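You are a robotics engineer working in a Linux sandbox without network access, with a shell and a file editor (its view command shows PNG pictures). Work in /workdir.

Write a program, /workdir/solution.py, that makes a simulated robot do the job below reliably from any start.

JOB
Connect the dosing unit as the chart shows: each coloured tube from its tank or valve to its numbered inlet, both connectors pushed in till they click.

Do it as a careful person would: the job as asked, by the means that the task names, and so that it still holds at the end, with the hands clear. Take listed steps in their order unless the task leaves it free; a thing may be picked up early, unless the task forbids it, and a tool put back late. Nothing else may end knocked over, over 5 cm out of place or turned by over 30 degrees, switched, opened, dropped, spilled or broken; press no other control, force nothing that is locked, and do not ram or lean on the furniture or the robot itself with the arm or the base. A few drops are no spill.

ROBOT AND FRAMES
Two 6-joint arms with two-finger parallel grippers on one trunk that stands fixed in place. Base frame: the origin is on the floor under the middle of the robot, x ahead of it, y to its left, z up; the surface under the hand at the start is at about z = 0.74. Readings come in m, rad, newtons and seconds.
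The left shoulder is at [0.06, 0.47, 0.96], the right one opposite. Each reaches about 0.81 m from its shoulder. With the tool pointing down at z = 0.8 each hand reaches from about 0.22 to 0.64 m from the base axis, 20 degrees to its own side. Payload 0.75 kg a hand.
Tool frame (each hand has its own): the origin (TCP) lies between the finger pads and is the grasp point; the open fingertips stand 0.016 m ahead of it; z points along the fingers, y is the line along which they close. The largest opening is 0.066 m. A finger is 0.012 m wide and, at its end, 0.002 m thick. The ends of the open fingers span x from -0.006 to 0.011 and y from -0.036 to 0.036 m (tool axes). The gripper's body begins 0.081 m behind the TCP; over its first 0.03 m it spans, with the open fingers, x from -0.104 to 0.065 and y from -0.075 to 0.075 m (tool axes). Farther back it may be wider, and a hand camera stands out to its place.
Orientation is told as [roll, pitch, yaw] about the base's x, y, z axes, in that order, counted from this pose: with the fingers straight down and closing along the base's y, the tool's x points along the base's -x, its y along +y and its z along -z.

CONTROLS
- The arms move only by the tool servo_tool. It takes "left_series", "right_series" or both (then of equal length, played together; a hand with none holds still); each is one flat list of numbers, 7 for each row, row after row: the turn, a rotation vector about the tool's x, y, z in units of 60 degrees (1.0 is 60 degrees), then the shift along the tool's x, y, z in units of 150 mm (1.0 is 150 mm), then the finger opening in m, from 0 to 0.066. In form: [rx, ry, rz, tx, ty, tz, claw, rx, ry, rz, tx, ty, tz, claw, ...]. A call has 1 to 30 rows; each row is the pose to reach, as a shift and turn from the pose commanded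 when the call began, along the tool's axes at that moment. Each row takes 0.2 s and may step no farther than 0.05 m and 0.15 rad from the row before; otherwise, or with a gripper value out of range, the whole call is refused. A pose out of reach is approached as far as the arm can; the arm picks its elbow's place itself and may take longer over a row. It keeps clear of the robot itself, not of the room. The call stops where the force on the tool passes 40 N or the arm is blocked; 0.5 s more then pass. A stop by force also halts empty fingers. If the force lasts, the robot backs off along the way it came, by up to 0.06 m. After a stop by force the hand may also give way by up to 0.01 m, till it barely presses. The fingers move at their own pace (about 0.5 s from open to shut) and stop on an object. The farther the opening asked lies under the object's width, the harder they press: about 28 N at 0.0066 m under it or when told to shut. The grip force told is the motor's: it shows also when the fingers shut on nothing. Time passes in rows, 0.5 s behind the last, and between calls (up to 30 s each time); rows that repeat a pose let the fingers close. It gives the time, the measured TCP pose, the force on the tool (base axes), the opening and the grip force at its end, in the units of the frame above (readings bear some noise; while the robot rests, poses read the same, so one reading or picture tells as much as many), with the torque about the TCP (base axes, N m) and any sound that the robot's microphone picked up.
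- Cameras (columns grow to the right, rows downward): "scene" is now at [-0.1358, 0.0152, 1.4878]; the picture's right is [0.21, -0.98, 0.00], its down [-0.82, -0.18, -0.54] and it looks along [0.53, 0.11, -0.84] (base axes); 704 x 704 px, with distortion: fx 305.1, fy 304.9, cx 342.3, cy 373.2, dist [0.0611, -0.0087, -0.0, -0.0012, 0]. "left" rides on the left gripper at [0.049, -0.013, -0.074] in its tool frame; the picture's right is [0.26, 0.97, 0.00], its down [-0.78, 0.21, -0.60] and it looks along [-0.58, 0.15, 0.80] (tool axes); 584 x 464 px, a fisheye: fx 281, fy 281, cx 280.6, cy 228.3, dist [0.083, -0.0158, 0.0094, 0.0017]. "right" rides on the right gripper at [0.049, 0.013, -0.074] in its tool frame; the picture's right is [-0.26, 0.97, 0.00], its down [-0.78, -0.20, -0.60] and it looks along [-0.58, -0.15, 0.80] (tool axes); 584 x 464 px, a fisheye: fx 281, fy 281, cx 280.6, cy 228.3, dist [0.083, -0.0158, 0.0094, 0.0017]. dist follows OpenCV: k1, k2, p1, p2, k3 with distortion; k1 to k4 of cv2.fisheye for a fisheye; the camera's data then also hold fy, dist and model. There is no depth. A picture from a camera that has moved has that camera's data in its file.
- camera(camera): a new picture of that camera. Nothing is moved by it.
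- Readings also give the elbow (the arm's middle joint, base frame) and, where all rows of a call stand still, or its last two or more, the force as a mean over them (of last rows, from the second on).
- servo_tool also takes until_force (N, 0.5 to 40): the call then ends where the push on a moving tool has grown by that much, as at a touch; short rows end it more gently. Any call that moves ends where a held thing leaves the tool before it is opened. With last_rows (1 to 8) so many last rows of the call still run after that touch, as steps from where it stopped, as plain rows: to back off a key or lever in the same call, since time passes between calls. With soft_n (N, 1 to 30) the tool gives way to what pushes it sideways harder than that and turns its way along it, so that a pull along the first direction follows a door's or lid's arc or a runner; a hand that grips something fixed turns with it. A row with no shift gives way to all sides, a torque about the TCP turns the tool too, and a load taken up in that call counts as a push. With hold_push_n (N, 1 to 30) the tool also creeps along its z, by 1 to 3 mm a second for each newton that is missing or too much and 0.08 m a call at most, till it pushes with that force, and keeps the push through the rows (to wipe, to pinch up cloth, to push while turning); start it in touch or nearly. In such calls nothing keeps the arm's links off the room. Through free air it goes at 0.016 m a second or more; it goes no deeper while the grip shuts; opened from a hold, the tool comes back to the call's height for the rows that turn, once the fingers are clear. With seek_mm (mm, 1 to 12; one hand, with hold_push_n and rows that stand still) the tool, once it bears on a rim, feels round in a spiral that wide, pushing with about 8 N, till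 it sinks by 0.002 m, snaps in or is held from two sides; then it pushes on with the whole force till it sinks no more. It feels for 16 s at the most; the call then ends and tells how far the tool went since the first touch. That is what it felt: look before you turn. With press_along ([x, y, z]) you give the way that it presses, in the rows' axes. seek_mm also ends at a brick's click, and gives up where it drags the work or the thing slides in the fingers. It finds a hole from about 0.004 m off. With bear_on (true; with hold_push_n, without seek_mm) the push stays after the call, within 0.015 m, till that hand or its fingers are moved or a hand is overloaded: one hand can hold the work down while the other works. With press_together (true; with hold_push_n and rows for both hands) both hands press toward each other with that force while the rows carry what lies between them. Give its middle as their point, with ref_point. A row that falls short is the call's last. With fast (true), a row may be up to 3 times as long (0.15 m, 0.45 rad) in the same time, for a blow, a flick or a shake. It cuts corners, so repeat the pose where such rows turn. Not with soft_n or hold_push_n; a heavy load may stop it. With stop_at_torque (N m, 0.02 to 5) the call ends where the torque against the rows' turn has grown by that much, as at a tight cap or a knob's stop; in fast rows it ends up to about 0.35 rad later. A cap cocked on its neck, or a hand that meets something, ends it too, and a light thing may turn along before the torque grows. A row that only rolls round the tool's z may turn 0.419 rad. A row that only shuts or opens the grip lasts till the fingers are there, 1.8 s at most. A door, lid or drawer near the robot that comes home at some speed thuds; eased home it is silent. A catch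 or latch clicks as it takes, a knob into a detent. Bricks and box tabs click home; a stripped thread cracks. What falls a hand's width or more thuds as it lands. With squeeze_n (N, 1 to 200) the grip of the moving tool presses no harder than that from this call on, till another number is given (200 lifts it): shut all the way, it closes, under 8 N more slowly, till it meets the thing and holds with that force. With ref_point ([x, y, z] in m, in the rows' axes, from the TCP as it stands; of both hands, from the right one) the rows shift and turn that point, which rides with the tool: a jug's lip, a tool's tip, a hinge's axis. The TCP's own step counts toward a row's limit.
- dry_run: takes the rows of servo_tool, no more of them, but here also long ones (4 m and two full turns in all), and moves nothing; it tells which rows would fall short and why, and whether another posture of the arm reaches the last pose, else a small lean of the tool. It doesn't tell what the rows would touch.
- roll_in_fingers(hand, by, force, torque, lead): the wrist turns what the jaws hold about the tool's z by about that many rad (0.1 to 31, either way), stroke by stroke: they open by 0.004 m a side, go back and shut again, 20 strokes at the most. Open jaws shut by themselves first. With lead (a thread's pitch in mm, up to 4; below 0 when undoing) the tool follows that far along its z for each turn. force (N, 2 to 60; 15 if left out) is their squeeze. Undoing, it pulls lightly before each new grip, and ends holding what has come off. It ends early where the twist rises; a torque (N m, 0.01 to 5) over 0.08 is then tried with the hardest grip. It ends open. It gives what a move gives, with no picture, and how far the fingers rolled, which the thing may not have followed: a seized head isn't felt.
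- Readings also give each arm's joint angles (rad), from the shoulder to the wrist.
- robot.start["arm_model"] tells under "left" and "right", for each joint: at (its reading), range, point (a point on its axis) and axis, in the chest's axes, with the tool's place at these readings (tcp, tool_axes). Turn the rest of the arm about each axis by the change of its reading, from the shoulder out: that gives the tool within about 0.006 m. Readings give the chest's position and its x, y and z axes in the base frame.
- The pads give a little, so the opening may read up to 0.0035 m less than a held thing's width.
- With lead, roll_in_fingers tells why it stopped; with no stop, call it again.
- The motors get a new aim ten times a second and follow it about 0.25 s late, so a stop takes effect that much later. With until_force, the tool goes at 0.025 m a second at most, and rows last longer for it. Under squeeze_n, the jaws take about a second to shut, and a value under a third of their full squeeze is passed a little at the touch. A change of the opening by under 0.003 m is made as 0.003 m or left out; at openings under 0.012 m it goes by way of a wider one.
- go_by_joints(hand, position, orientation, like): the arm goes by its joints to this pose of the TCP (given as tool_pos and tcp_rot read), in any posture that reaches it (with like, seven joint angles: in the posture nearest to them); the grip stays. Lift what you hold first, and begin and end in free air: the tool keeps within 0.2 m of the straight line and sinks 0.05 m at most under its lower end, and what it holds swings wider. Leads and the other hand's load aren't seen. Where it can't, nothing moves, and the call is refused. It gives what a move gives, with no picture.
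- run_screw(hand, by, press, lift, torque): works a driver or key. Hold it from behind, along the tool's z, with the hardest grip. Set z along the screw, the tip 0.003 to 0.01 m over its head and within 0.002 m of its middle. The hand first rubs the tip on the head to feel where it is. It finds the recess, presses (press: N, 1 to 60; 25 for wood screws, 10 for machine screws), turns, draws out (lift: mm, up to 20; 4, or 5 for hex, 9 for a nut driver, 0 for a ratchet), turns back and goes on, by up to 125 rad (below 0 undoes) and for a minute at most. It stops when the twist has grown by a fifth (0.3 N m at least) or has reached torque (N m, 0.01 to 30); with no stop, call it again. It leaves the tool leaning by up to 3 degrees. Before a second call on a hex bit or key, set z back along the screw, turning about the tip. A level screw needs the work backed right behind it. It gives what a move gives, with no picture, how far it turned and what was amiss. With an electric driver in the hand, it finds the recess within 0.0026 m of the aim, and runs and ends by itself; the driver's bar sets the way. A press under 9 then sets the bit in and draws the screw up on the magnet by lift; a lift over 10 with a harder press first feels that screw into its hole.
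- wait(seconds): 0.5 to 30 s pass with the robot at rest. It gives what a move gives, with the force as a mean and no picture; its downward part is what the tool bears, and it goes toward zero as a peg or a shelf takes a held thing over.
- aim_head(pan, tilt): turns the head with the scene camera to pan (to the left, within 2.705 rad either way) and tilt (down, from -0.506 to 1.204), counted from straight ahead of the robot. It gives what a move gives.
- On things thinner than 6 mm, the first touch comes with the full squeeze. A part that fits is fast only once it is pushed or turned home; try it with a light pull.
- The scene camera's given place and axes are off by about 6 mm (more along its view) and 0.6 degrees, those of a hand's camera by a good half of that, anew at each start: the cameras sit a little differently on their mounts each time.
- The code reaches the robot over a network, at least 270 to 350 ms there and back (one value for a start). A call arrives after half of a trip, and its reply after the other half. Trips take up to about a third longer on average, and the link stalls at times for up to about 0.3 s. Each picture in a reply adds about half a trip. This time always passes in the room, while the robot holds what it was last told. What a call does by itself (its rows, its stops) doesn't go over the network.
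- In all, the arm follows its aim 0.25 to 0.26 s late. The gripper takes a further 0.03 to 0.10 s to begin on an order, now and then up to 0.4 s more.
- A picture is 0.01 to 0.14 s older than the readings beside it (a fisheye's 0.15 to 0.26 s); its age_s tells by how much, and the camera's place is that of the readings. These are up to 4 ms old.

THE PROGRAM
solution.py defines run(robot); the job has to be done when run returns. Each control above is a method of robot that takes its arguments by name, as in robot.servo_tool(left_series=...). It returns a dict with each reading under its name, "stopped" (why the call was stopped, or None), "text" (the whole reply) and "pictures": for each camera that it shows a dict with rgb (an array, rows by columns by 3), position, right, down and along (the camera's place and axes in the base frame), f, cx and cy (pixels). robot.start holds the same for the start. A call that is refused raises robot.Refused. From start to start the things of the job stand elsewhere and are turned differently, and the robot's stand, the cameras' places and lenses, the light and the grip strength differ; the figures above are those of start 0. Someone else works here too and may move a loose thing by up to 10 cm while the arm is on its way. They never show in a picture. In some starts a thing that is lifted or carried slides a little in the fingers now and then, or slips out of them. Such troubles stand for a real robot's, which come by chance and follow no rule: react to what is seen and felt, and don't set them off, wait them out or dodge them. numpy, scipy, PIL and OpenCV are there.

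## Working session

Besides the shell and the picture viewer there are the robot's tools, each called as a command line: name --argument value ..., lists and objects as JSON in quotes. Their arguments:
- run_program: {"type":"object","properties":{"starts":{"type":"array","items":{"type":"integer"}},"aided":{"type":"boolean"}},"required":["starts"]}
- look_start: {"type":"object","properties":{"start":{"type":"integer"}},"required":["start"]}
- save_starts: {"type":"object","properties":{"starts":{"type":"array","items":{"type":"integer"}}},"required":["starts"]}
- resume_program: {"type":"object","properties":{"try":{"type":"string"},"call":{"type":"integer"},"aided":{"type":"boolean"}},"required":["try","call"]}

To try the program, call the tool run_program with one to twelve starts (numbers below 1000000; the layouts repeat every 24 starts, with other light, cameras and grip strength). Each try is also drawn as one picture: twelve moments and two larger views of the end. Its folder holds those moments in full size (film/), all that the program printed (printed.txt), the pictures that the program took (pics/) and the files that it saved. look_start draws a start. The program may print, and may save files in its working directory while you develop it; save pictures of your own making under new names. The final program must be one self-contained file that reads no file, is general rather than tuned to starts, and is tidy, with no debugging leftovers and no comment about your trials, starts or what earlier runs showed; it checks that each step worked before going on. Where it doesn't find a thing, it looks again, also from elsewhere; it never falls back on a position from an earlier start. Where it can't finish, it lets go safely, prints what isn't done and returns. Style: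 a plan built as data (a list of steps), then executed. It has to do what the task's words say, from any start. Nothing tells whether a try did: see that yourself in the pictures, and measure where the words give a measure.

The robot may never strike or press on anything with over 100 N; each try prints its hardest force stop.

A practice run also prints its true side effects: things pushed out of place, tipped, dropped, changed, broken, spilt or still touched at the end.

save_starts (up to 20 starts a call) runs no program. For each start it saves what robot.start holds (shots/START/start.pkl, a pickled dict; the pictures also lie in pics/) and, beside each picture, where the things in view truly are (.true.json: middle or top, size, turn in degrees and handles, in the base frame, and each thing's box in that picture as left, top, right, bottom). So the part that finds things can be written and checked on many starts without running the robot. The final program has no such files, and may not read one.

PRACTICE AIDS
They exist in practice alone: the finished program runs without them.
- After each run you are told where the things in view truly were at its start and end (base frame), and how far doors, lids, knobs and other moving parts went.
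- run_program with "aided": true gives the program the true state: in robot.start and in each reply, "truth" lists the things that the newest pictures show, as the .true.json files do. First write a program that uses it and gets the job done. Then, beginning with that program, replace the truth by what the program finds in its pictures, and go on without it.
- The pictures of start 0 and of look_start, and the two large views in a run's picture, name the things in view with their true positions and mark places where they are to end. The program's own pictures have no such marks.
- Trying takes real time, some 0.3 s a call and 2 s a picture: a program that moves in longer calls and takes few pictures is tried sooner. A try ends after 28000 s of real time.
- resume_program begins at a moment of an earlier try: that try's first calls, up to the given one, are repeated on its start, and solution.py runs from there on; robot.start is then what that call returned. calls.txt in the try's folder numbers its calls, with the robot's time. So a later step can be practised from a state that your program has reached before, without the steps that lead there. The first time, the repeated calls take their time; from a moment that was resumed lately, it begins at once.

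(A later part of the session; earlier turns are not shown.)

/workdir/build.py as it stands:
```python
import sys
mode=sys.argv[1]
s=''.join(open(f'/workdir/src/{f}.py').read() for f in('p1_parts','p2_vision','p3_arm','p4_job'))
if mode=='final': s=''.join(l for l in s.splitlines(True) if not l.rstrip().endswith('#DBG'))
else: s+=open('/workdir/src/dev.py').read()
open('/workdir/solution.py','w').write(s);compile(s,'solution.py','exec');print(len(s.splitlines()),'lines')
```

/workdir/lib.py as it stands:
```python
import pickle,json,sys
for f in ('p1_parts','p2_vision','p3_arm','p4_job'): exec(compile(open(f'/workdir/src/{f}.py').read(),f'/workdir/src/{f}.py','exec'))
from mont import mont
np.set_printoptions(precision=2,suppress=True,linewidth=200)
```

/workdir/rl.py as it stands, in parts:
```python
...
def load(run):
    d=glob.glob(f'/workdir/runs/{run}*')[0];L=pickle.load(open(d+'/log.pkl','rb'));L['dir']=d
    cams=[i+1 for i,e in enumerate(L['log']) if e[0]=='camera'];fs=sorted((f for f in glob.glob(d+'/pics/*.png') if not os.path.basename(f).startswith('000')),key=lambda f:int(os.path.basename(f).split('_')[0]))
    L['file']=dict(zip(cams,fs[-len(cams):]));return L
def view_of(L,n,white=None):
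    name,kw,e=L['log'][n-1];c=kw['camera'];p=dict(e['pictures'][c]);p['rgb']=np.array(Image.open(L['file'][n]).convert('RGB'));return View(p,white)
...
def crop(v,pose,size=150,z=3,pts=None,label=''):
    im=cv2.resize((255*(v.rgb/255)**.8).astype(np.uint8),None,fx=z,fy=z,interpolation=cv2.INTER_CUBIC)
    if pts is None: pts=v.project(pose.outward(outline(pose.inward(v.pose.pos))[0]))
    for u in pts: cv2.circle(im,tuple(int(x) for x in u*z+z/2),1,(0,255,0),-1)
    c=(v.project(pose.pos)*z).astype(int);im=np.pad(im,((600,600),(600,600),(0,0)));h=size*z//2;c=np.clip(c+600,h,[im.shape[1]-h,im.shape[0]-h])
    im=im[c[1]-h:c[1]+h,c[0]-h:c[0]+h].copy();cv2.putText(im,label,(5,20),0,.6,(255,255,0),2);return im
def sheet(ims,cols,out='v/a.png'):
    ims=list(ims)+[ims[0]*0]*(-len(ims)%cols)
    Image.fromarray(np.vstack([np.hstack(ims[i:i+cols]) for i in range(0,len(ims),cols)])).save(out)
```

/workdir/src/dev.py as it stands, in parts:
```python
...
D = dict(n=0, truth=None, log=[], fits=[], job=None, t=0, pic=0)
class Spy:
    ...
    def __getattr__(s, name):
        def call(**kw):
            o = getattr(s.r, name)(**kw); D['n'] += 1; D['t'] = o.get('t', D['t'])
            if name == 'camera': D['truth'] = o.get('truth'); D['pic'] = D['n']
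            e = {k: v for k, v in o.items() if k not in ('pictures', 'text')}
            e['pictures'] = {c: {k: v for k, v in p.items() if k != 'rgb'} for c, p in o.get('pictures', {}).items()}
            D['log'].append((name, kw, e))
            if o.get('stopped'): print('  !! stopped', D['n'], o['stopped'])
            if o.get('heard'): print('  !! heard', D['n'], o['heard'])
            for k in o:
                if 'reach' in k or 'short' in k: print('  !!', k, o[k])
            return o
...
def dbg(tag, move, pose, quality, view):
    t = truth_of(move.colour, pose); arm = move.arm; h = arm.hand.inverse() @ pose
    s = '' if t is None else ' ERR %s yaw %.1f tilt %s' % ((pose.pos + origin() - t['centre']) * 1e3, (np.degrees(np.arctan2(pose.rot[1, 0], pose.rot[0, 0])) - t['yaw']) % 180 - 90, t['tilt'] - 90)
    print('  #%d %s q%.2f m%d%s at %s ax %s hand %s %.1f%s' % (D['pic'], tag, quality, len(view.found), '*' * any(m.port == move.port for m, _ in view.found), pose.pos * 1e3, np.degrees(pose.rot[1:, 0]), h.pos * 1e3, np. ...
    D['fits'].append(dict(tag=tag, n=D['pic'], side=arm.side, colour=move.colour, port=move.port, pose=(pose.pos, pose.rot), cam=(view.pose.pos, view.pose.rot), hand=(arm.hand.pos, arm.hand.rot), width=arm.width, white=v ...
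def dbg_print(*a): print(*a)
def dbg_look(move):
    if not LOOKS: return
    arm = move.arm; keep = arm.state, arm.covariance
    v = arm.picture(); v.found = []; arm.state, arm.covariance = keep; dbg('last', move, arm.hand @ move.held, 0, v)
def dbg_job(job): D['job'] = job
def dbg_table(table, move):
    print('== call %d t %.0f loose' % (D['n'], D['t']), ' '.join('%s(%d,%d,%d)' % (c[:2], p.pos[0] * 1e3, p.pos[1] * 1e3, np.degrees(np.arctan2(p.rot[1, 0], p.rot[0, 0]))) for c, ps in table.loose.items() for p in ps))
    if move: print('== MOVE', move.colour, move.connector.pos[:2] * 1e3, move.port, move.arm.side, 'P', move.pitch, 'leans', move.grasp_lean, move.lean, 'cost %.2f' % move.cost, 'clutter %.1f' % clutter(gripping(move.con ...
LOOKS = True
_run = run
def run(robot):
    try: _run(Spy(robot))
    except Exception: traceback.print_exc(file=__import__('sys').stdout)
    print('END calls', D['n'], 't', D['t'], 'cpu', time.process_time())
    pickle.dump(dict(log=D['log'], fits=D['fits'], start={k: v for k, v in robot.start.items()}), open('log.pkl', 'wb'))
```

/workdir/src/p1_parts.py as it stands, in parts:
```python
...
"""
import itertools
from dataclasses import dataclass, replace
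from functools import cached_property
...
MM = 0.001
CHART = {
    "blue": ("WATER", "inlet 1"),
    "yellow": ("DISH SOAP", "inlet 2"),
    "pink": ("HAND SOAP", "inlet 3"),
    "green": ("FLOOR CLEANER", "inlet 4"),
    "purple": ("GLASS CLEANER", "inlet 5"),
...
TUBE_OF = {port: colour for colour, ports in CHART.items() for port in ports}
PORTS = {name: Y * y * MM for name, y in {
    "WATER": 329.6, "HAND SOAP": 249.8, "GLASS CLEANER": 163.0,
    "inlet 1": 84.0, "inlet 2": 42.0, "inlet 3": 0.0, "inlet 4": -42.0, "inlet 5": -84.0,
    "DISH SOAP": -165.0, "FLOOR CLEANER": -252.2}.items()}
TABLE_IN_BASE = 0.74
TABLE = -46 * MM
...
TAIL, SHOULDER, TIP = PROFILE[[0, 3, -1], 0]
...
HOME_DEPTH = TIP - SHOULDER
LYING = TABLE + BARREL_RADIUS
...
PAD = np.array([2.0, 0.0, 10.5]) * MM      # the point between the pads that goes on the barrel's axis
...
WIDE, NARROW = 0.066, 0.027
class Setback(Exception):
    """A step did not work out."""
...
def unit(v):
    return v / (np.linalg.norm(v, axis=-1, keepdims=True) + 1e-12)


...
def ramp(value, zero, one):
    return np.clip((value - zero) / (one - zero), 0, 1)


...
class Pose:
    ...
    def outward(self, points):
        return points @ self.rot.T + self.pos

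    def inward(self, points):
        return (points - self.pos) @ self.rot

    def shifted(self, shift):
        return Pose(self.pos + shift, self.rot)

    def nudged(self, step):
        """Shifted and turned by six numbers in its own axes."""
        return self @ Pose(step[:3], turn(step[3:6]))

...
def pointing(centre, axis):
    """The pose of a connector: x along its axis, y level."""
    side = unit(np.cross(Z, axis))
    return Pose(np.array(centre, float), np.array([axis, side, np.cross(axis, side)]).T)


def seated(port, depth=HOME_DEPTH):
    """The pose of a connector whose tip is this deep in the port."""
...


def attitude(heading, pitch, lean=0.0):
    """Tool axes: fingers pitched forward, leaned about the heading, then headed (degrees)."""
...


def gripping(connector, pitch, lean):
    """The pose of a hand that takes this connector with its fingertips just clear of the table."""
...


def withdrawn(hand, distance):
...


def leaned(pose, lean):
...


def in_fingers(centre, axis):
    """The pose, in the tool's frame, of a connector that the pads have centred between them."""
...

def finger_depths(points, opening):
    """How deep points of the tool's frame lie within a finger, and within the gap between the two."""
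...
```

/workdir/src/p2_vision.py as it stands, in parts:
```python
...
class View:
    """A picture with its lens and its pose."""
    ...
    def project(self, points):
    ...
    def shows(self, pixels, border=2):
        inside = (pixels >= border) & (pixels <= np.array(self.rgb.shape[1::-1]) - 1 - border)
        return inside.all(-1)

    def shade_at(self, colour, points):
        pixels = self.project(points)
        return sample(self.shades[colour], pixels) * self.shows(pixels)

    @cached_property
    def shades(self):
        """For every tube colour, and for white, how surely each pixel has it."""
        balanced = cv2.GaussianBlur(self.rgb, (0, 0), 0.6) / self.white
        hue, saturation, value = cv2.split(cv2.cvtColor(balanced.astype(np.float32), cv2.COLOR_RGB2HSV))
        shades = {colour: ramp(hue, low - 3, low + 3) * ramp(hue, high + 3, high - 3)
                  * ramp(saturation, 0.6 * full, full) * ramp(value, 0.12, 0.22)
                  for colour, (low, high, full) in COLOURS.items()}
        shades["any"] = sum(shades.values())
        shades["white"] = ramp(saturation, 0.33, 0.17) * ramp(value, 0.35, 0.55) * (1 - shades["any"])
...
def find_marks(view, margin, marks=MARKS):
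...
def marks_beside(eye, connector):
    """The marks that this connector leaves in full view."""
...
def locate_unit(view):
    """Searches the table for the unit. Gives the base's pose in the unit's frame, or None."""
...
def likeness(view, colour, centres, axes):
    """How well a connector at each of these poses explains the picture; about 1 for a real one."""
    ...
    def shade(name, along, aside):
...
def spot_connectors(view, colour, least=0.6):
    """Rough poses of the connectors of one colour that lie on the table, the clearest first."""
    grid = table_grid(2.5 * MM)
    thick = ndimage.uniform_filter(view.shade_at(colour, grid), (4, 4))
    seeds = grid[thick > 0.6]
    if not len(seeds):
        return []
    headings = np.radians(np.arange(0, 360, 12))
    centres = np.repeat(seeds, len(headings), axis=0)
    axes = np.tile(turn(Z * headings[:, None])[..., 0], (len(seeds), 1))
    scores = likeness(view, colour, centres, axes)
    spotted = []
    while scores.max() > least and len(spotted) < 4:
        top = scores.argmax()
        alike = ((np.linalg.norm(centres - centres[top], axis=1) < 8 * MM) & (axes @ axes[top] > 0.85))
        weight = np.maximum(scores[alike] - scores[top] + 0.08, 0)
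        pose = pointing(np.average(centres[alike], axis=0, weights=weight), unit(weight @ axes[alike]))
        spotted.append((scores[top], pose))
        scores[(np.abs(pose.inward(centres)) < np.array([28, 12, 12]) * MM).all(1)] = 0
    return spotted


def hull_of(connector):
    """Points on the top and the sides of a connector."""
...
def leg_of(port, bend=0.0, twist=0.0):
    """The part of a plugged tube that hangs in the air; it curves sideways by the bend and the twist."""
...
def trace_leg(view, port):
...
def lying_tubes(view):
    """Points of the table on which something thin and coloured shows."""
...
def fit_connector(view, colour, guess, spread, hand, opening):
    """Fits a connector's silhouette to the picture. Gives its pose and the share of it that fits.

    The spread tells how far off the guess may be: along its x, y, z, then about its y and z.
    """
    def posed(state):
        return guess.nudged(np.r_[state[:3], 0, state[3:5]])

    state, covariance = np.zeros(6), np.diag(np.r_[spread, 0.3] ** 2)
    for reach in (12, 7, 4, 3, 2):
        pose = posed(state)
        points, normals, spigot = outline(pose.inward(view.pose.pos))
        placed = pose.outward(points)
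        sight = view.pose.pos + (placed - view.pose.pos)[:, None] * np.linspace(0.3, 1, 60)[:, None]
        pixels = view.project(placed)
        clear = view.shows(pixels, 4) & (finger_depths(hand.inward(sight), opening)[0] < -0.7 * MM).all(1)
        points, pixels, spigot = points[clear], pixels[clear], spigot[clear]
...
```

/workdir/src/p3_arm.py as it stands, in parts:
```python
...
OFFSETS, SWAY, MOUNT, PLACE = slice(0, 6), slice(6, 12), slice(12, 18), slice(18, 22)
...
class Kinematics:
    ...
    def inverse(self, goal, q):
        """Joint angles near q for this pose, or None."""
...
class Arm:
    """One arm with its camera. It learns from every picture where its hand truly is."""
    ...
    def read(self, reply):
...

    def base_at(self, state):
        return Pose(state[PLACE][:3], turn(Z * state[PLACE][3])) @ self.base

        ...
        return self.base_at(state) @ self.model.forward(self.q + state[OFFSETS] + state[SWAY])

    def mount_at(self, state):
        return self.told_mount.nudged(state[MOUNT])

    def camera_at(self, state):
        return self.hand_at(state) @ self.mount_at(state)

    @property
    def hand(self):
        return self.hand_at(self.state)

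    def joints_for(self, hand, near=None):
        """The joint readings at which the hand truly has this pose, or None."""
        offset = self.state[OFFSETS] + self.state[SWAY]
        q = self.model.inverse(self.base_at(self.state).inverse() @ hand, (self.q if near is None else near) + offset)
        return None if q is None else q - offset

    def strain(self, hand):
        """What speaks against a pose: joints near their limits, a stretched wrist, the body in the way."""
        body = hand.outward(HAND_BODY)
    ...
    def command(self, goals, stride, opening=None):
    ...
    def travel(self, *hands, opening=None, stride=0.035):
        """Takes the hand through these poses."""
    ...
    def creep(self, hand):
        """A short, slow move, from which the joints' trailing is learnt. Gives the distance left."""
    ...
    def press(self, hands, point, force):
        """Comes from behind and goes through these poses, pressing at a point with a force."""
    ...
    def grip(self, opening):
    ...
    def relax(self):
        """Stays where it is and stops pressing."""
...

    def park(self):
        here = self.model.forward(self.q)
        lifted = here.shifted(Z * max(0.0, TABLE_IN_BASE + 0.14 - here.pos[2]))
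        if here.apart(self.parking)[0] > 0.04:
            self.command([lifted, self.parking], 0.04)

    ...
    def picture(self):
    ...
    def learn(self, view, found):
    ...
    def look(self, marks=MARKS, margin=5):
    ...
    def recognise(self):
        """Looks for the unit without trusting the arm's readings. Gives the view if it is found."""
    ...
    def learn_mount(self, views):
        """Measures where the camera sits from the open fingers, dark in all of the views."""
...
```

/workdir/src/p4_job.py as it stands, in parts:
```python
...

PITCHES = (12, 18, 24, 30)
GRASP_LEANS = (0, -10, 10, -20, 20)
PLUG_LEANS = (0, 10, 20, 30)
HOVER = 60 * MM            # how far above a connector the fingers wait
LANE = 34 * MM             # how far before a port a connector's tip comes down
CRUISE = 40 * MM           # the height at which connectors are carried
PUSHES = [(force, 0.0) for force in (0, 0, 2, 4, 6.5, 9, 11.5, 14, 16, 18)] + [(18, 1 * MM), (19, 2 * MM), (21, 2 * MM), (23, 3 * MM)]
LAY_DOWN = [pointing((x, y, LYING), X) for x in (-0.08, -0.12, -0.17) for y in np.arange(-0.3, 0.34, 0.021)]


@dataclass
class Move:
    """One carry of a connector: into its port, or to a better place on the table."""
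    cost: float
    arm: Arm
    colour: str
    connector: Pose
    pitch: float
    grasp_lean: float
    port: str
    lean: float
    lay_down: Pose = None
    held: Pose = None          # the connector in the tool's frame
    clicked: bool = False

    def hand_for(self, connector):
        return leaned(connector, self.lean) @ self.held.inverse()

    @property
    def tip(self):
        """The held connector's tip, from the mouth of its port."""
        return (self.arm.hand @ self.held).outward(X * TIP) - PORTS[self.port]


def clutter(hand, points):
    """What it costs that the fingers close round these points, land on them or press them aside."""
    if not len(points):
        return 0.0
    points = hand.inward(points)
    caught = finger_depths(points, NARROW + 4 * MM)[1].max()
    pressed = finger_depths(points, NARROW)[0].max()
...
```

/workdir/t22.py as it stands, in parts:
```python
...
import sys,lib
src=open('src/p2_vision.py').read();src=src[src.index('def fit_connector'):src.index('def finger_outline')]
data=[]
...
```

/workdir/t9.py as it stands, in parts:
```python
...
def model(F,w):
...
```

```bash
cd /workdir && python - <<'E'
p='src/p2_vision.py';s=open(p).read()
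s=s.replace('np.r_[spread, 0.3]','np.r_[spread, 0.1]')
s=s.replace('''    @cached_property
    def shades(self):''','''    def blank(self, colour, points):
        """Leaves the thing that these points span out of a colour's shade."""
        cv2.fillConvexPoly(self.shades[colour], cv2.convexHull(self.project(points).round().astype(np.int32)), 0)

    @cached_property
    def shades(self):''')
s=s.replace("    scores = likeness(view, colour, centres, axes)\n","    scores = likeness(view, colour, centres, axes) + 0.06 * np.minimum(axes[:, 0], 0)\n")
open(p,'w').write(s)

p='src/p4_job.py';s=open(p).read()
s=s[:s.index('PITCHES =')]+'''PITCHES = (12, 18, 24, 30)
GRASP_LEANS = (0, -10, 10, -20, 20)
PLUG_LEANS = (0, 10, 20, 30)
HOVER = 60 * MM            # how far above a connector the fingers wait
LANE = 34 * MM             # how far before a port a connector's tip comes down
CRUISE = 40 * MM           # the height at which connectors are carried
STAYS_IN = 8 * MM          # from this depth on a port holds a connector up
LAY_DOWN = [pointing((x, y, LYING), X) for x in (-0.08, -0.12, -0.17) for y in np.arange(-0.3, 0.34, 0.021)]


@dataclass
class Move:
    """One job for a hand: a connector goes into its port, or to a better place on the table."""
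    cost: float
    arm: Arm
    colour: str
    connector: Pose
    pitch: float
    grasp_lean: float
    port: str
    lean: float
    lay_down: Pose = None
    in_port: bool = False
    held: Pose = None          # the connector in the tool's frame

    @property
    def grasp_pose(self):
        return gripping(self.connector, self.pitch, self.grasp_lean)

    def hand_for(self, connector):
        return leaned(connector, self.lean) @ self.held.inverse()

    @property
    def tip(self):
        """The held connector's tip, from the mouth of its port."""
        return (self.arm.hand @ self.held).outward(X * TIP) - PORTS[self.port]


def clutter(hand, points):
    """What it costs that the fingers close round these points, land on them or press them aside."""
    if not len(points):
        return 0.0
    points = hand.inward(points)
    caught = finger_depths(points, NARROW + 4 * MM)[1].max()
    pressed = finger_depths(points, NARROW)[0].max()
    return 3 * ramp(caught, -4 * MM, 1 * MM) + 0.8 * ramp(pressed, -4 * MM, 4 * MM)


def plugging(arm, port, pitch):
    """The cost and the lean of the best way to push a connector home with this arm and pitch."""
    lever = abs(arm.base.outward(arm.model.points[0])[1] - PORTS[port][1])
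    best = (np.inf, 0)
    for lean in PLUG_LEANS:
        cost = (lean / 25) ** 2 + 3 * ramp(lever, 0.42, 0.58) + 0.3 * abs(pitch - 20) / 10
        if cost < best[0]:
            hands = [gripping(seated(port, depth), pitch, -arm.sign * lean) for depth in (HOME_DEPTH, -LANE)]
            best = min(best, (cost + max(map(arm.strain, hands)), -arm.sign * lean))
    return best


def move_at(port, depth, arms, setbacks=()):
    """The best way to take hold of a connector that sits in its port."""
    moves = []
    for arm, pitch in itertools.product(arms, PITCHES):
        cost, lean = plugging(arm, port, pitch)
        moves.append(Move(cost + tried(setbacks, port, arm, pitch), arm, TUBE_OF[port], seated(port, depth),
                          pitch, lean, port, lean, in_port=True))
    return min(moves, key=lambda move: move.cost)


def tried(setbacks, port, arm, pitch):
    return sum(0.4 + 0.6 * (move.pitch == pitch) for move in setbacks if (move.port, move.arm) == (port, arm))


class Table:
    """What lies where, and what is best done next."""

    def __init__(self, arms, view, filled, setbacks):
        self.arms, self.filled, self.setbacks = arms, filled, setbacks
        self.open = {colour: [port for port in ports if port not in filled] for colour, ports in CHART.items()}
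        self.lying = lying_tubes(view)
        self.hanging = [points for port in filled for points in (trace_leg(view, port), hull_of(seated(port)))]
        self.loose = {colour: [] for colour in CHART}
        self.add(view)

    def add(self, view, least=0.6):
        """Takes the loose connectors that are still missing from a view."""
        for port, depth in self.filled.items():
            view.blank(TUBE_OF[port], hull_of(seated(port, depth)))
        for colour, known in self.loose.items():
            if len(known) < len(self.open[colour]):
                spotted = [(score - 0.2 * self.tries_at(pose), pose) for score, pose in spot_connectors(view, colour, least)
                           if all(pose.apart(other)[0] > 0.035 for other in known)]
                spotted.sort(key=lambda item: -item[0])
                known += [pose for score, pose in spotted if score > least - 0.25][:len(self.open[colour]) - len(known)]

    def tries_at(self, connector):
        return sum(move.held is None and move.connector.apart(connector)[0] < 15 * MM for move in self.setbacks)

    def others(self, connector):
        return [pose for poses in self.loose.values() for pose in poses if pose is not connector]

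    def obstacles(self, connector):
        """Points on all tubes and connectors but this one."""
        apart = (np.abs(connector.inward(self.lying)[:, :2]) > (45 * MM, 13 * MM)).any(1)
        return np.vstack([self.lying[apart], *self.hanging, *map(hull_of, self.others(connector))])

    def urgency(self, colour, connector, port):
        """Low for a connector that lies free and whose tube will not hang over others."""
        cost = (0.5 * clutter(gripping(connector, 22, 0), self.obstacles(connector))
                + sum(clutter(gripping(pose, 22, 0), leg_of(port)) for pose in self.others(connector))
                + sum(move.port == port and move.held is not None for move in self.setbacks) + self.tries_at(connector))
        for mate, other in itertools.product(self.loose[colour], self.open[colour]):
            if mate is not connector and other != port:
                crossed = (connector.pos - mate.pos)[1] * (PORTS[port] - PORTS[other])[1] < 0
                cost += 4 * crossed + 4 * abs(connector.pos[1] - PORTS[port][1])
        return cost

    def grasping(self, arm, connector, pitch, obstacles):
        """The cost and the lean of the best way to take a connector with this arm and pitch."""
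        best = (np.inf, 0)
        for lean in GRASP_LEANS:
            hand = gripping(connector, pitch, lean)
            cost = (lean / 18) ** 2 + clutter(hand, obstacles)
            if cost < best[0]:
                best = min(best, (cost + max(arm.strain(hand), arm.strain(withdrawn(hand, HOVER))), lean))
        return best

    def best_move(self, colour, connector, port):
        obstacles = self.obstacles(connector)
        ways = list(itertools.product(self.arms, PITCHES))
        grasps = {way: self.grasping(way[0], connector, way[1], obstacles) for way in ways}
        plugs = {way: plugging(way[0], port, way[1]) for way in ways}
        finish = {way: plugs[way][0] + tried(self.setbacks, port, *way) for way in ways}
        best = min((Move(grasps[way][0] + finish[way], way[0], colour, connector, way[1], grasps[way][1], port, plugs[way][1])
                    for way in ways), key=lambda move: move.cost)
        least = min(cost for cost, _ in grasps.values()) + min(finish.values())
        detours = [(1.5 + 4 * spot.apart(connector)[0] + clutter(gripping(spot, 22, 0), obstacles), spot) for spot in LAY_DOWN]
        for detour, spot in sorted(detours, key=lambda item: item[0]):
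            if detour + least >= best.cost:
                break
            onward = {way: self.grasping(way[0], spot, way[1], obstacles) for way in ways}
            rest = min(onward[way][0] + finish[way] for way in ways)
            for way in ways:
                cost = detour + grasps[way][0] + 0.5 * onward[way][0] + rest
                if cost < best.cost:
                    best = Move(cost, way[0], colour, connector, way[1], grasps[way][1], port, onward[way][1], spot)
        return best

    def next_move(self):
        ports = [port for port in PORTS if sum(move.port == port for move in self.setbacks) < 8]
        for port in ports:
            if self.filled.get(port, HOME_DEPTH) < HOME_DEPTH:
                return move_at(port, self.filled[port], self.arms, self.setbacks)
        tasks = [(TUBE_OF[port], connector, port) for port in ports if port not in self.filled
                 for connector in self.loose[TUBE_OF[port]]]
        moves = (self.best_move(*task) for task in sorted(tasks, key=lambda task: self.urgency(*task)))
        return next((move for move in moves if move.cost < np.inf), None)


# ---------------------------------------------------------------- steps with one connector

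FIT_BIAS = 0.9 * MM        # a connector between the pads looks this much farther off than it is
# The force of each push (N), and the radius on which the connector is worked round meanwhile.
PUSHES = [*[(force, 0.0) for force in (0, 0, 2, 4, 6.5, 9, 11.5, 14, 16, 18)],
          (18, 1 * MM), (19, 2 * MM), (21, 2 * MM), (23, 3 * MM)]


def hover(move):
    move.arm.travel(withdrawn(move.grasp_pose, HOVER + 0.04), withdrawn(move.grasp_pose, HOVER), opening=NARROW)


def sight(move, view):
    """Measures the connector that is about to be taken."""
    arm = move.arm
    spread = (4 * MM, 4 * MM, 2 * MM, 0.08, 0.12)
    pose, quality = fit_connector(view, move.colour, move.connector, spread, arm.hand, arm.width)
    dbg("sight", move, pose, quality, view)  #DBG
    if quality < 0.5:
        raise Setback(f"the {move.colour} connector is not where it was seen")
    move.connector = pointing(pose.pos, pose.rot[:, 0])


def find_again(move):
    view = move.arm.look()
    if not move.in_port:
        near = [pose for _, pose in spot_connectors(view, move.colour, 0.45)
                if pose.apart(move.connector)[0] < 0.025 and pose.apart(move.connector)[1] < 0.7]
        move.connector = near[0] if near else move.connector
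    sight(move, view)


def grasp(move):
    arm = move.arm
    for height in (18 * MM, 0, 0, 0):
        arm.creep(withdrawn(move.grasp_pose, height))
        sight(move, arm.look())
        miss = arm.hand.inward(move.grasp_pose.outward(PAD)) - PAD
        if (np.abs(miss) < np.array([3, 2.5, 1.8]) * MM).all():
            break
    lying = arm.hand.inverse() @ move.connector
    arm.grip(0.0)
    dbg_print("   grasp miss", miss * 1e3, arm.width)  #DBG
    move.held = in_fingers(lying.pos, lying.rot[:, 0])
    check_grip(move)


def check_grip(move):
    if not 13 * MM < move.arm.width < 18.5 * MM:
        raise Setback(f"the fingers do not hold the {move.colour} barrel")


def watch_held(move):
    """Measures how the connector sits in the fingers, and where the hand is."""
    arm = move.arm
    check_grip(move)
    view = arm.picture()
    spread = (1.5 * MM, 0.7 * MM, 1.2 * MM, 0.04, 0.025)
    fits = []
    for slide, tilt in itertools.product((0, -6, 6, -12, 12), (0, -0.2, 0.2)):
        guess = arm.hand @ move.held.nudged(np.array([slide * MM, 0, 0, 0, tilt, 0]))
        fits.append(fit_connector(view, move.colour, guess, spread, arm.hand, arm.width))
        if fits[0][1] > 0.7:
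            break
    pose, quality = max(fits, key=lambda fit: fit[1])
    if quality < 0.45:
        raise Setback(f"the {move.colour} connector does not show in the fingers")
    move.held = arm.hand.inverse() @ pose.shifted(FIT_BIAS * unit(view.pose.pos - pose.pos))
    arm.learn(view, find_marks(view, 4, marks_beside(view.pose.pos, pose)))
    dbg("held", move, arm.hand @ move.held, quality, view)  #DBG
    if not 0 < np.degrees(np.arcsin(move.held.rot[2, 0])) < 45:
        raise Setback(f"the {move.colour} connector has swung in the fingers")


def carry(move):
    arm = move.arm
    lifted = withdrawn(arm.hand, HOVER)
    goal = move.hand_for(move.lay_down or seated(move.port, -LANE))
    above = withdrawn(goal, (CRUISE - goal.outward(PAD)[2]) / -goal.rot[2, 2])
    arm.travel(lifted, lifted.shifted(Z * max(0.0, CRUISE - lifted.outward(PAD)[2])), above, stride=0.025)
    check_grip(move)


def align(move):
    arm = move.arm
    for gap in (LANE, 20 * MM, 10 * MM):
        arm.creep(move.hand_for(seated(move.port, -gap)))
        watch_held(move)
    for gap in (5, 2, 1):
        arm.creep(move.hand_for(seated(move.port, -gap * MM)))
        dbg_print("   tip", move.tip * 1e3)  #DBG
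        if gap < 5 and np.linalg.norm(move.tip[1:]) < 0.8 * MM:
            break
    dbg_look(move)  #DBG


def push(move):
    """Pushes ever harder along the port's axis, at last working round it. Tells if it clicked."""
    arm, aside = move.arm, np.zeros(3)
    arm.heard = ""
    for force, radius in PUSHES:
        tip = move.tip
        aside = np.clip(aside - np.clip(tip / MM, -1.5, 1.5), -2.5, 2.5) * (0, 1, 1)
        goal = seated(move.port, tip[0] + 1.5 * MM)
        angles = np.arange(13) * np.pi / 4 if radius else []
        offsets = [0 * X] + [radius * (Y * np.cos(angle) + Z * np.sin(angle)) for angle in angles]
        arm.press([move.hand_for(goal.shifted(offset)) for offset in offsets], goal.outward(X * SHOULDER), X * force + aside)
        dbg_print("   push", force, radius * 1e3, aside[1:], "tip", move.tip * 1e3, arm.heard)  #DBG
        if arm.clicked or (force > 6 and move.tip[0] < 2 * MM) or move.tip[0] > HOME_DEPTH + 5 * MM:
            break
    arm.relax()
    return arm.clicked


def insert(move):
    """Pushes the connector home. One that sticks part way in is left there for a fresh grip."""
    for attempt in range(3):
        if push(move):
            return
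        if attempt == 2 or (move.tip[0] > STAYS_IN and (attempt or not move.in_port)):
            raise Setback(f"the {move.colour} connector does not click into {move.port}")
        move.arm.travel(move.hand_for(seated(move.port, -LANE - 8 * MM)), stride=8 * MM)
        align(move)


def lay_down(move):
    move.arm.travel(withdrawn(move.hand_for(move.lay_down), 15 * MM), stride=0.02)
    move.arm.creep(move.hand_for(move.lay_down.shifted(Z * 1.5 * MM)))


def let_go(move):
    move.arm.grip(NARROW)
    move.arm.travel(withdrawn(move.arm.hand, 45 * MM), stride=0.015)


def set_down(move):
    """After a setback: leaves what is held in its port, or else takes it down to the table."""
    arm = move.arm
    arm.relax()
    if move.held is not None and arm.width > 4 * MM and move.tip[0] < STAYS_IN:
        pad = arm.hand.outward(PAD)
        if pad[2] > LYING + 8 * MM:
            back = arm.hand.shifted(X * min(0.0, -0.085 - pad[0]))
            arm.travel(back, back.shifted(Z * (LYING + 5 * MM - pad[2])), stride=0.012)


def depth_in(port, arm):
    """How deep a connector is seen to be in a port: 0 if the port shows empty, None if nothing is sure."""
    view = arm.look()
    if any(mark.port == port for mark, _ in view.found):
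        return 0.0
    spread = (4 * MM, 0.5 * MM, 0.5 * MM, 0.03, 0.02)
    pose, quality = max((fit_connector(view, TUBE_OF[port], seated(port, depth), spread, arm.hand, arm.width)
                         for depth in (HOME_DEPTH, 11 * MM, 6 * MM)), key=lambda fit: fit[1])
    dbg("seat", Move(0, arm, TUBE_OF[port], pose, 0, 0, port, 0), pose, quality, view)  #DBG
    return pose.outward(X * TIP)[0] if quality > 0.6 else None


PLUG_IN = [hover, find_again, grasp, carry, align, insert, let_go]
PUSH_HOME = [hover, find_again, grasp, insert, let_go]
MOVE_OVER = [hover, find_again, grasp, carry, lay_down, let_go]
GIVE_UP = [set_down, let_go]


# ---------------------------------------------------------------- the whole job

HEAD_AIMS = [(0.0, 0.85), (0.0, 0.7), (0.2, 1.0), (-0.2, 1.0)]
# Poses of the left hand, mirrored for the right: place in the base frame, then heading, pitch and lean.
LOOKOUTS = [((0.42, 0.10, 0.89), (0, 35, 0)), ((0.42, 0.10, 0.88), (30, 35, 0)), ((0.43, 0.06, 0.86), (0, 35, -20)),
            ((0.44, 0.20, 0.87), (0, 25, 0)), ((0.39, 0.18, 0.92), (-15, 25, 0))]
SEARCH_POSES = [((x, y, 0.9), (0, 5, 0)) for x in (0.41, 0.3) for y in (0.08, 0.22, 0.36)]


class Job:
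    def __init__(self, robot):
        self.robot = robot
        self.arms = [Arm(robot, side) for side in ("left", "right")]
        self.base = None
        self.filled = {}           # the ports that hold a connector, and how deep
        self.setbacks = []

    def park(self, but=None):
        for arm in self.arms:
            if arm is not but:
                arm.park()

    def scene(self):
        self.park()
        view = View(self.robot.camera(camera="scene")["pictures"]["scene"])
        view.pose = view.told if self.base is None else self.base @ view.told
        return view

    def find_unit(self):
        for pan, tilt in HEAD_AIMS:
            self.robot.aim_head(pan=pan, tilt=tilt)
            self.base = locate_unit(self.scene())
            if self.base is not None:
                break
        else:
            raise Setback("the dosing unit is not to be seen")
        level = pointing(np.zeros(3), unit(self.base.rot[:, 0] * (1, 1, 0)))
        origin = self.base.inverse().pos * (1, 1, 0) + Z * (TABLE_IN_BASE - TABLE)
        for arm in self.arms:
            arm.base = level.shifted(-level.rot @ origin)

    def calibrate(self, arm):
        views = []
        for lookout in LOOKOUTS:
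            arm.take_post(*lookout)
            view = arm.look(margin=7) if views else arm.recognise()
            views += [view] if view else []
            dbg_print(arm.side, view and len(view.found))  #DBG
        if not views:
            raise Setback(f"the {arm.side} camera does not find the dosing unit")
        arm.learn_mount(views)
        dbg_print(arm.side, "mount", (arm.mount_at(arm.state).pos - arm.told_mount.pos) * 1e3, np.degrees(arm.state[OFFSETS]))  #DBG
        arm.park()

    def choose(self):
        """Looks the table over, if need be from close by, and gives the next move or None."""
        table = Table(self.arms, self.scene(), self.filled, self.setbacks)
        move = table.next_move()
        for arm, post in itertools.product(self.arms, SEARCH_POSES):
            if move is None and len(self.filled) < len(PORTS):
                self.park(but=arm)
                arm.take_post(*post)
                table.add(arm.look(), least=0.5)
                move = table.next_move()
        dbg_table(table, move)  #DBG
        return move

    def inspect(self, port, arm):
        depth = depth_in(port, arm)
        if depth == 0:
            self.filled.pop(port, None)
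        elif depth is not None:
            self.filled[port] = HOME_DEPTH if depth > HOME_DEPTH - 2.5 * MM else depth

    def inspect_all(self):
        for port in PORTS:
            move = move_at(port, HOME_DEPTH, self.arms)
            self.park(but=move.arm)
            hover(move)
            self.inspect(port, move.arm)

    def carry_out(self, move):
        self.park(but=move.arm)
        try:
            for step in MOVE_OVER if move.lay_down else PUSH_HOME if move.in_port else PLUG_IN:
                step(move)
            if not move.lay_down:
                self.filled[move.port] = HOME_DEPTH
        except Setback as setback:
            print(f"Setback: {setback}.")
            self.setbacks.append(move)
            for step in GIVE_UP:
                with contextlib.suppress(Setback):
                    step(move)
        if not move.lay_down:
            self.inspect(move.port, move.arm)

    def connect_all(self):
        inspected = False
        for _ in range(60):
            dbg_snapshot(self)  #DBG
            move = self.choose()
            if move:
                self.carry_out(move)
            elif inspected:
                return
            else:
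                self.inspect_all()
            inspected = move is None


def run(robot):
    job = Job(robot)
    dbg_job(job)  #DBG
    plan = [(job.find_unit,), *[(job.calibrate, arm) for arm in job.arms], (job.connect_all,)]
    try:
        for action, *arguments in plan:
            action(*arguments)
    except Setback as setback:
        print(f"Stopped: {setback}.")
    with contextlib.suppress(Setback):
        job.park()
    for port in PORTS:
        if job.filled.get(port) != HOME_DEPTH:
            print(f"Not done: the {TUBE_OF[port]} tube is not clicked into {port}.")
'''
open(p,'w').write(s)

p='src/p1_parts.py';s=open(p).read()
s=s.replace("import itertools\nfrom dataclasses import dataclass, replace","import contextlib\nimport itertools\nfrom dataclasses import dataclass")
open(p,'w').write(s)

p='src/p3_arm.py';s=open(p).read()
s=s.replace('''    def base_at(self, state):''','''    @property
    def clicked(self):
        return "snap" in self.heard or "click" in self.heard

    def base_at(self, state):''')
s=s.replace('''    def park(self):''','''    def take_post(self, place, angles):
        """Goes, by the readings alone, to a pose that is given for the left hand."""
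        heading, pitch, lean = angles
        pose = Pose(np.array(place) * (1, self.sign, 1), attitude(heading * self.sign, pitch, lean * self.sign))
        self.command([pose] * 2, 0.04, WIDE)

    def park(self):''')
open(p,'w').write(s)

p='src/dev.py';s=open(p).read()
s=s.replace("LOOKS = True","""LOOKS = False
D['snaps'] = {}
def plain(v): return ('pose', v.pos, v.rot) if isinstance(v, Pose) else v
def unplain(v): return Pose(*v[1:]) if isinstance(v, tuple) and len(v) == 3 and isinstance(v[0], str) else v
def dbg_snapshot(job):
    import copy
    D['snaps'][D['n']] = copy.deepcopy(dict(t=D['t'], base=plain(job.base), filled=job.filled,
        arms=[{k: plain(v) for k, v in vars(a).items() if k not in ('robot', 'model')} for a in job.arms],
        setbacks=[{k: (v.side if k == 'arm' else plain(v)) for k, v in vars(m).items()} for m in job.setbacks]))
def restore(robot, L, S):
    robot.start = L['start']; job = Job(robot); job.base = unplain(S['base']); job.filled = dict(S['filled'])
    for a, d in zip(job.arms, S['arms']): vars(a).update({k: unplain(v) for k, v in d.items()})
    job.setbacks = [Move(**{k: (job.arms[v == 'right'] if k == 'arm' else unplain(v)) for k, v in d.items()}) for d in S['setbacks']]
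    D['job'] = job
    return job
RESUME = None""")
s=s.replace("    try: _run(Spy(robot))","""    try:
        if RESUME:
            L = pickle.load(open('/workdir/runs/%s/log.pkl' % RESUME[0], 'rb')); job = restore(Spy(robot), L, L['snaps'][RESUME[1]]); job.connect_all(); job.park(); print(job.filled)
        else: _run(Spy(robot))""")
s=s.replace("fits=D['fits'],","fits=D['fits'], snaps=D['snaps'],")
s=s.replace("'LAY DOWN %s' % (move.lay_down.pos * 1e3) if move.lay_down else '')","'LAY DOWN %s' % (move.lay_down.pos * 1e3) if move.lay_down else 'IN PORT' if move.in_port else '')")
s=s.replace("def dbg_print(*a): print(*a)","def dbg_print(*a): D['out'].append(' '.join(map(str, a)))\nD['out'] = []")
# route debugging prints to a file so that the tool's reply stays short
s=s.replace("print('  !! stopped'","dbg_print('  !! stopped'").replace("print('  !! heard'","dbg_print('  !! heard'").replace("print('  !!', k","dbg_print('  !!', k").replace("    print('  #%d","    dbg_print('  #%d").replace("    print('== call","    dbg_print('== call").replace("if move: print(","if move: dbg_print(")
s=s.replace("    print('END calls'","    open('debug.txt', 'w').write('\\n'.join(D['out']) + '\\n')\n    print('END calls'")
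open(p,'w').write(s)
p='src/p4_job.py';s=open(p).read()
s=s.replace('''            print(f"Setback: {setback}.")
''','''            print(f"Setback: {setback}.")
            dbg_print("  !! SETBACK", setback)  #DBG
''')
open(p,'w').write(s)
E
python build.py dev && python - <<'E'
import sys;sys.path.insert(0,'/workdir')
from rl import *
exec(open('/workdir/src/dev.py').read().split('_run = run')[0])
L=load('015')
# dry check of planner, search poses and the in-port moves with the logged state
class R: start=L['start']
job=Job(R);D['job']=job
sc=[i+1 for i,e in enumerate(L['log']) if e[0]=='camera' and e[1]['camera']=='scene']
v=view_of(L,sc[0]);job.base=locate_unit(v)
level = pointing(np.zeros(3), unit(job.base.rot[:, 0] * (1, 1, 0)));origin_ = job.base.inverse().pos * (1, 1, 0) + Z * (TABLE_IN_BASE - TABLE)
for a in job.arms: a.base=level.shifted(-level.rot@origin_)
for port in PORTS:
    m=move_at(port,HOME_DEPTH,job.arms);print(port,m.arm.side,m.pitch,m.lean,round(m.cost,2),[m.arm.joints_for(withdrawn(m.grasp_pose,h),m.arm.parked_q) is not None for h in(.06,.1)])
for pl,(h,p,l) in SEARCH_POSES:
    a=job.arms[0];q=a.model.inverse(Pose(np.array(pl),attitude(h,p,l)),a.parked_q);print(pl,None if q is None else np.minimum(q-a.model.limits[0],a.model.limits[1]-q).min().round(2))
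order=['DISH SOAP','FLOOR CLEANER',None,None,'HAND SOAP','WATER','inlet 4','GLASS CLEANER','inlet 2','inlet 3','inlet 1']
for n,p in zip(sc[1:],[None]+order):
    if p: job.filled[p]=HOME_DEPTH
    v=view_of(L,n);v.pose=job.base@v.told;t=Table(job.arms,v,job.filled,[]);D['n']=n;dbg_table(t,t.next_move())
print('\n'.join(D['out']))
E
```

```text
1350 lines
WATER left 18 0 0.21 [True, True]
HAND SOAP left 18 0 0.06 [True, True]
GLASS CLEANER left 18 0 0.06 [True, True]
inlet 1 left 18 0 0.06 [True, True]
inlet 2 left 24 0 0.16 [True, True]
inlet 3 left 24 -10 1.26 [True, True]
inlet 4 right 18 10 0.48 [True, True]
inlet 5 right 18 0 0.06 [True, True]
DISH SOAP right 18 0 0.06 [True, True]
FLOOR CLEANER right 18 0 0.06 [True, True]
(0.41, 0.08, 0.9) 0.61
(0.41, 0.22, 0.9) 0.92
(0.41, 0.36, 0.9) 1.11
(0.3, 0.08, 0.9) 0.82
(0.3, 0.22, 0.9) 1.05
(0.3, 0.36, 0.9) 0.75
== call 27 t 0 loose bl(-71,340,-12) bl(-90,271,-12) ye(-58,-174,0) ye(-57,-101,0) pi(-57,187,-2) pi(-65,115,-4) gr(-86,-222,-4) gr(-93,-294,-3) pu(-73,-10,0) pu(-74,61,0)
== MOVE yellow [ -58.9 -174.3] DISH SOAP right P 18 leans 0 0 cost 0.06 clutter 0.0 
== call 95 t 0 loose bl(-71,340,-12) bl(-90,271,-12) ye(-56,-100,0) pi(-57,187,-2) pi(-65,115,-4) gr(-94,-294,-4) gr(-86,-222,-5) pu(-73,-10,0) pu(-75,61,0)
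== MOVE green [ -94.  -294.3] FLOOR CLEANER right P 12 leans 0 0 cost 0.24 clutter 0.0 
== call 172 t 0 loose bl(-71,340,-12) bl(-90,271,-12) ye(-57,-100,0) pi(-57,187,-2) pi(-65,115,-4) gr(-45,-195,0) pu(-75,61,0) pu(-73,-10,0)
== MOVE yellow [ -57.4 -100.4] inlet 2 right P 12 leans 0 0 cost 2.29 clutter 0.0 LAY DOWN [-120.   -48.   -37.6]
== call 188 t 0 loose bl(-71,340,-12) bl(-90,271,-12) ye(-119,18,45) pi(-57,187,-2) pi(-65,115,-5) gr(-45,-195,0) pu(-73,-10,0) pu(-75,61,0)
== MOVE purple [-73.7 -10.7] inlet 5 right P 18 leans 10 0 cost 0.37 clutter 0.0 
== call 316 t 0 loose bl(-71,340,-12) bl(-90,271,-12) ye(-172,0,59) pi(-57,187,-3) pi(-65,115,-4) gr(-44,-195,0) pu(-73,63,24) pu(-77,-88,0)
== MOVE pink [-57.5 187.5] HAND SOAP left P 18 leans 0 0 cost 0.06 clutter 0.0 
== call 354 t 0 loose bl(-71,340,-12) bl(-93,275,-8) ye(-172,0,59) pi(-63,115,-13) gr(-44,-195,0) pu(-77,-88,0) pu(-73,63,24)
== MOVE green [ -44.7 -195.4] inlet 4 right P 18 leans 10 10 cost 2.42 clutter 1.4 
== call 392 t 0 loose ye(-172,0,59) pi(-63,115,-14) gr(-44,-195,0) pu(-77,-88,0) pu(-73,63,24)
== MOVE green [ -44.9 -195.3] inlet 4 right P 18 leans 10 10 cost 2.42 clutter 1.4 
== call 432 t 0 loose ye(-148,11,48) pi(-63,115,-14) pu(-72,63,24) pu(-77,-88,0)
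== MOVE purple [-72.9  63.5] GLASS CLEANER left P 18 leans 0 0 cost 0.06 clutter 0.0 
== call 473 t 0 loose ye(-138,27,59) pi(-64,115,-13) pu(-76,-93,-48)
== MOVE yellow [-138.4   27.3] inlet 2 left P 18 leans -10 -10 cost 0.57 clutter 0.0 
== call 513 t 0 loose pi(-64,115,-13) pu(-76,-93,-49)
== MOVE pink [-64.2 115.6] inlet 3 left P 24 leans 0 -10 cost 1.26 clutter 0.0 
== call 587 t 0 loose bl(-87,268,-2) pu(-83,-63,-52)
== MOVE blue [-87.7 268.7] inlet 1 left P 12 leans -10 0 cost 1.06 clutter 0.0 
== call 632 t 0 loose pu(-83,-62,-51)
== MOVE purple [-83.3 -63. ] inlet 5 right P 18 leans 10 0 cost 4.17 clutter 3.8 
```

```bash
cd /workdir && python - <<'E'
import sys;sys.path.insert(0,'/workdir')
from rl import *
L=load('015')
sc=[i+1 for i,e in enumerate(L['log']) if e[0]=='camera' and e[1]['camera']=='scene']
base=locate_unit(view_of(L,sc[0]));ims=[]
for n in (354,392,473,587):
    v=view_of(L,n);v.pose=base@v.told
    print(n,[(round(float(s),2),(p.pos[:2]*1e3).round(),round(np.degrees(np.arctan2(p.rot[1,0],p.rot[0,0])))) for s,p in spot_connectors(v,'blue',.3)])
    ims.append(crop(v,pointing((-.08,.27,LYING),X),size=90,z=5,pts=[],label=str(n)))
sheet(ims,4)
E
```

```text
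354 [(1.0, array([-71., 341.]), -12), (0.73, array([-93., 276.]), -8), (0.57, array([-100.,  349.]), 156)]
392 [(0.56, array([-13., 347.]), 168), (0.51, array([-90., 276.]), -5)]
473 [(0.56, array([-87., 275.]), -5), (0.55, array([-13., 347.]), 168)]
587 [(0.97, array([-88., 269.]), -2), (0.58, array([-13., 347.]), 168), (0.47, array([-117.,  273.]), 169)]
```

View /workdir/v/a.png

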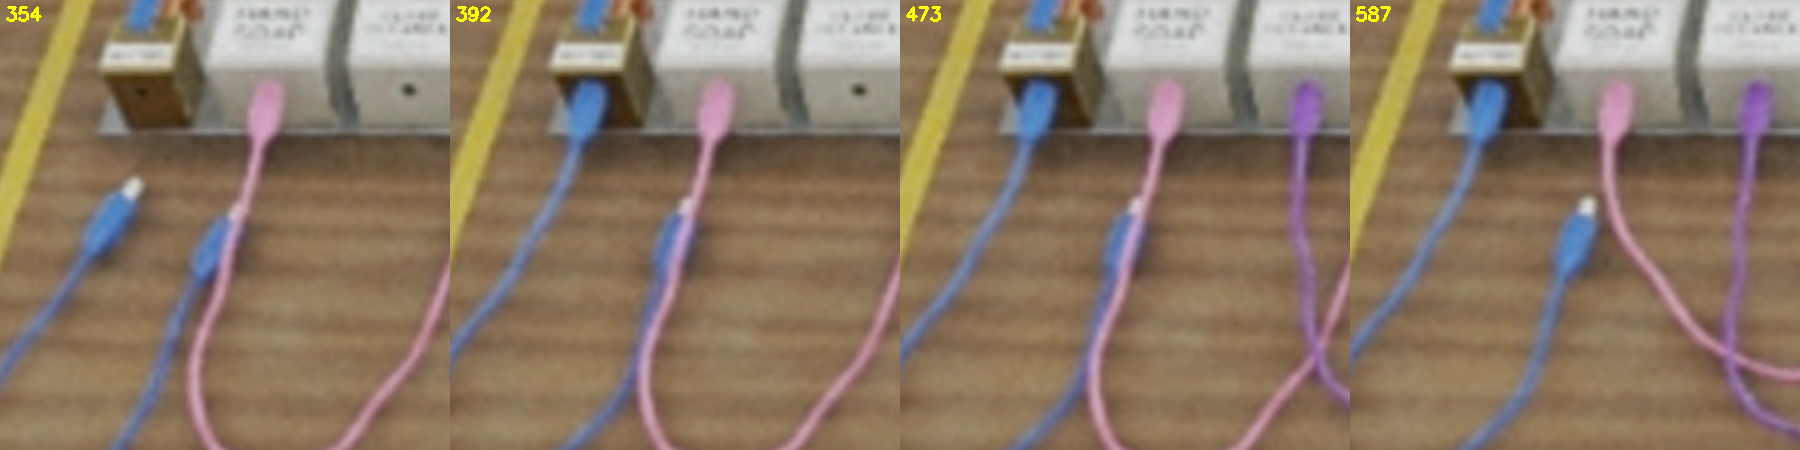

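```bash
cd /workdir && sed -i 's/def add(self, view, least=0.6):/def add(self, view, least=0.45):/; s/table.add(arm.look(), least=0.5)/table.add(arm.look())/' src/p4_job.py && python build.py dev
```

```text
1350 lines
```

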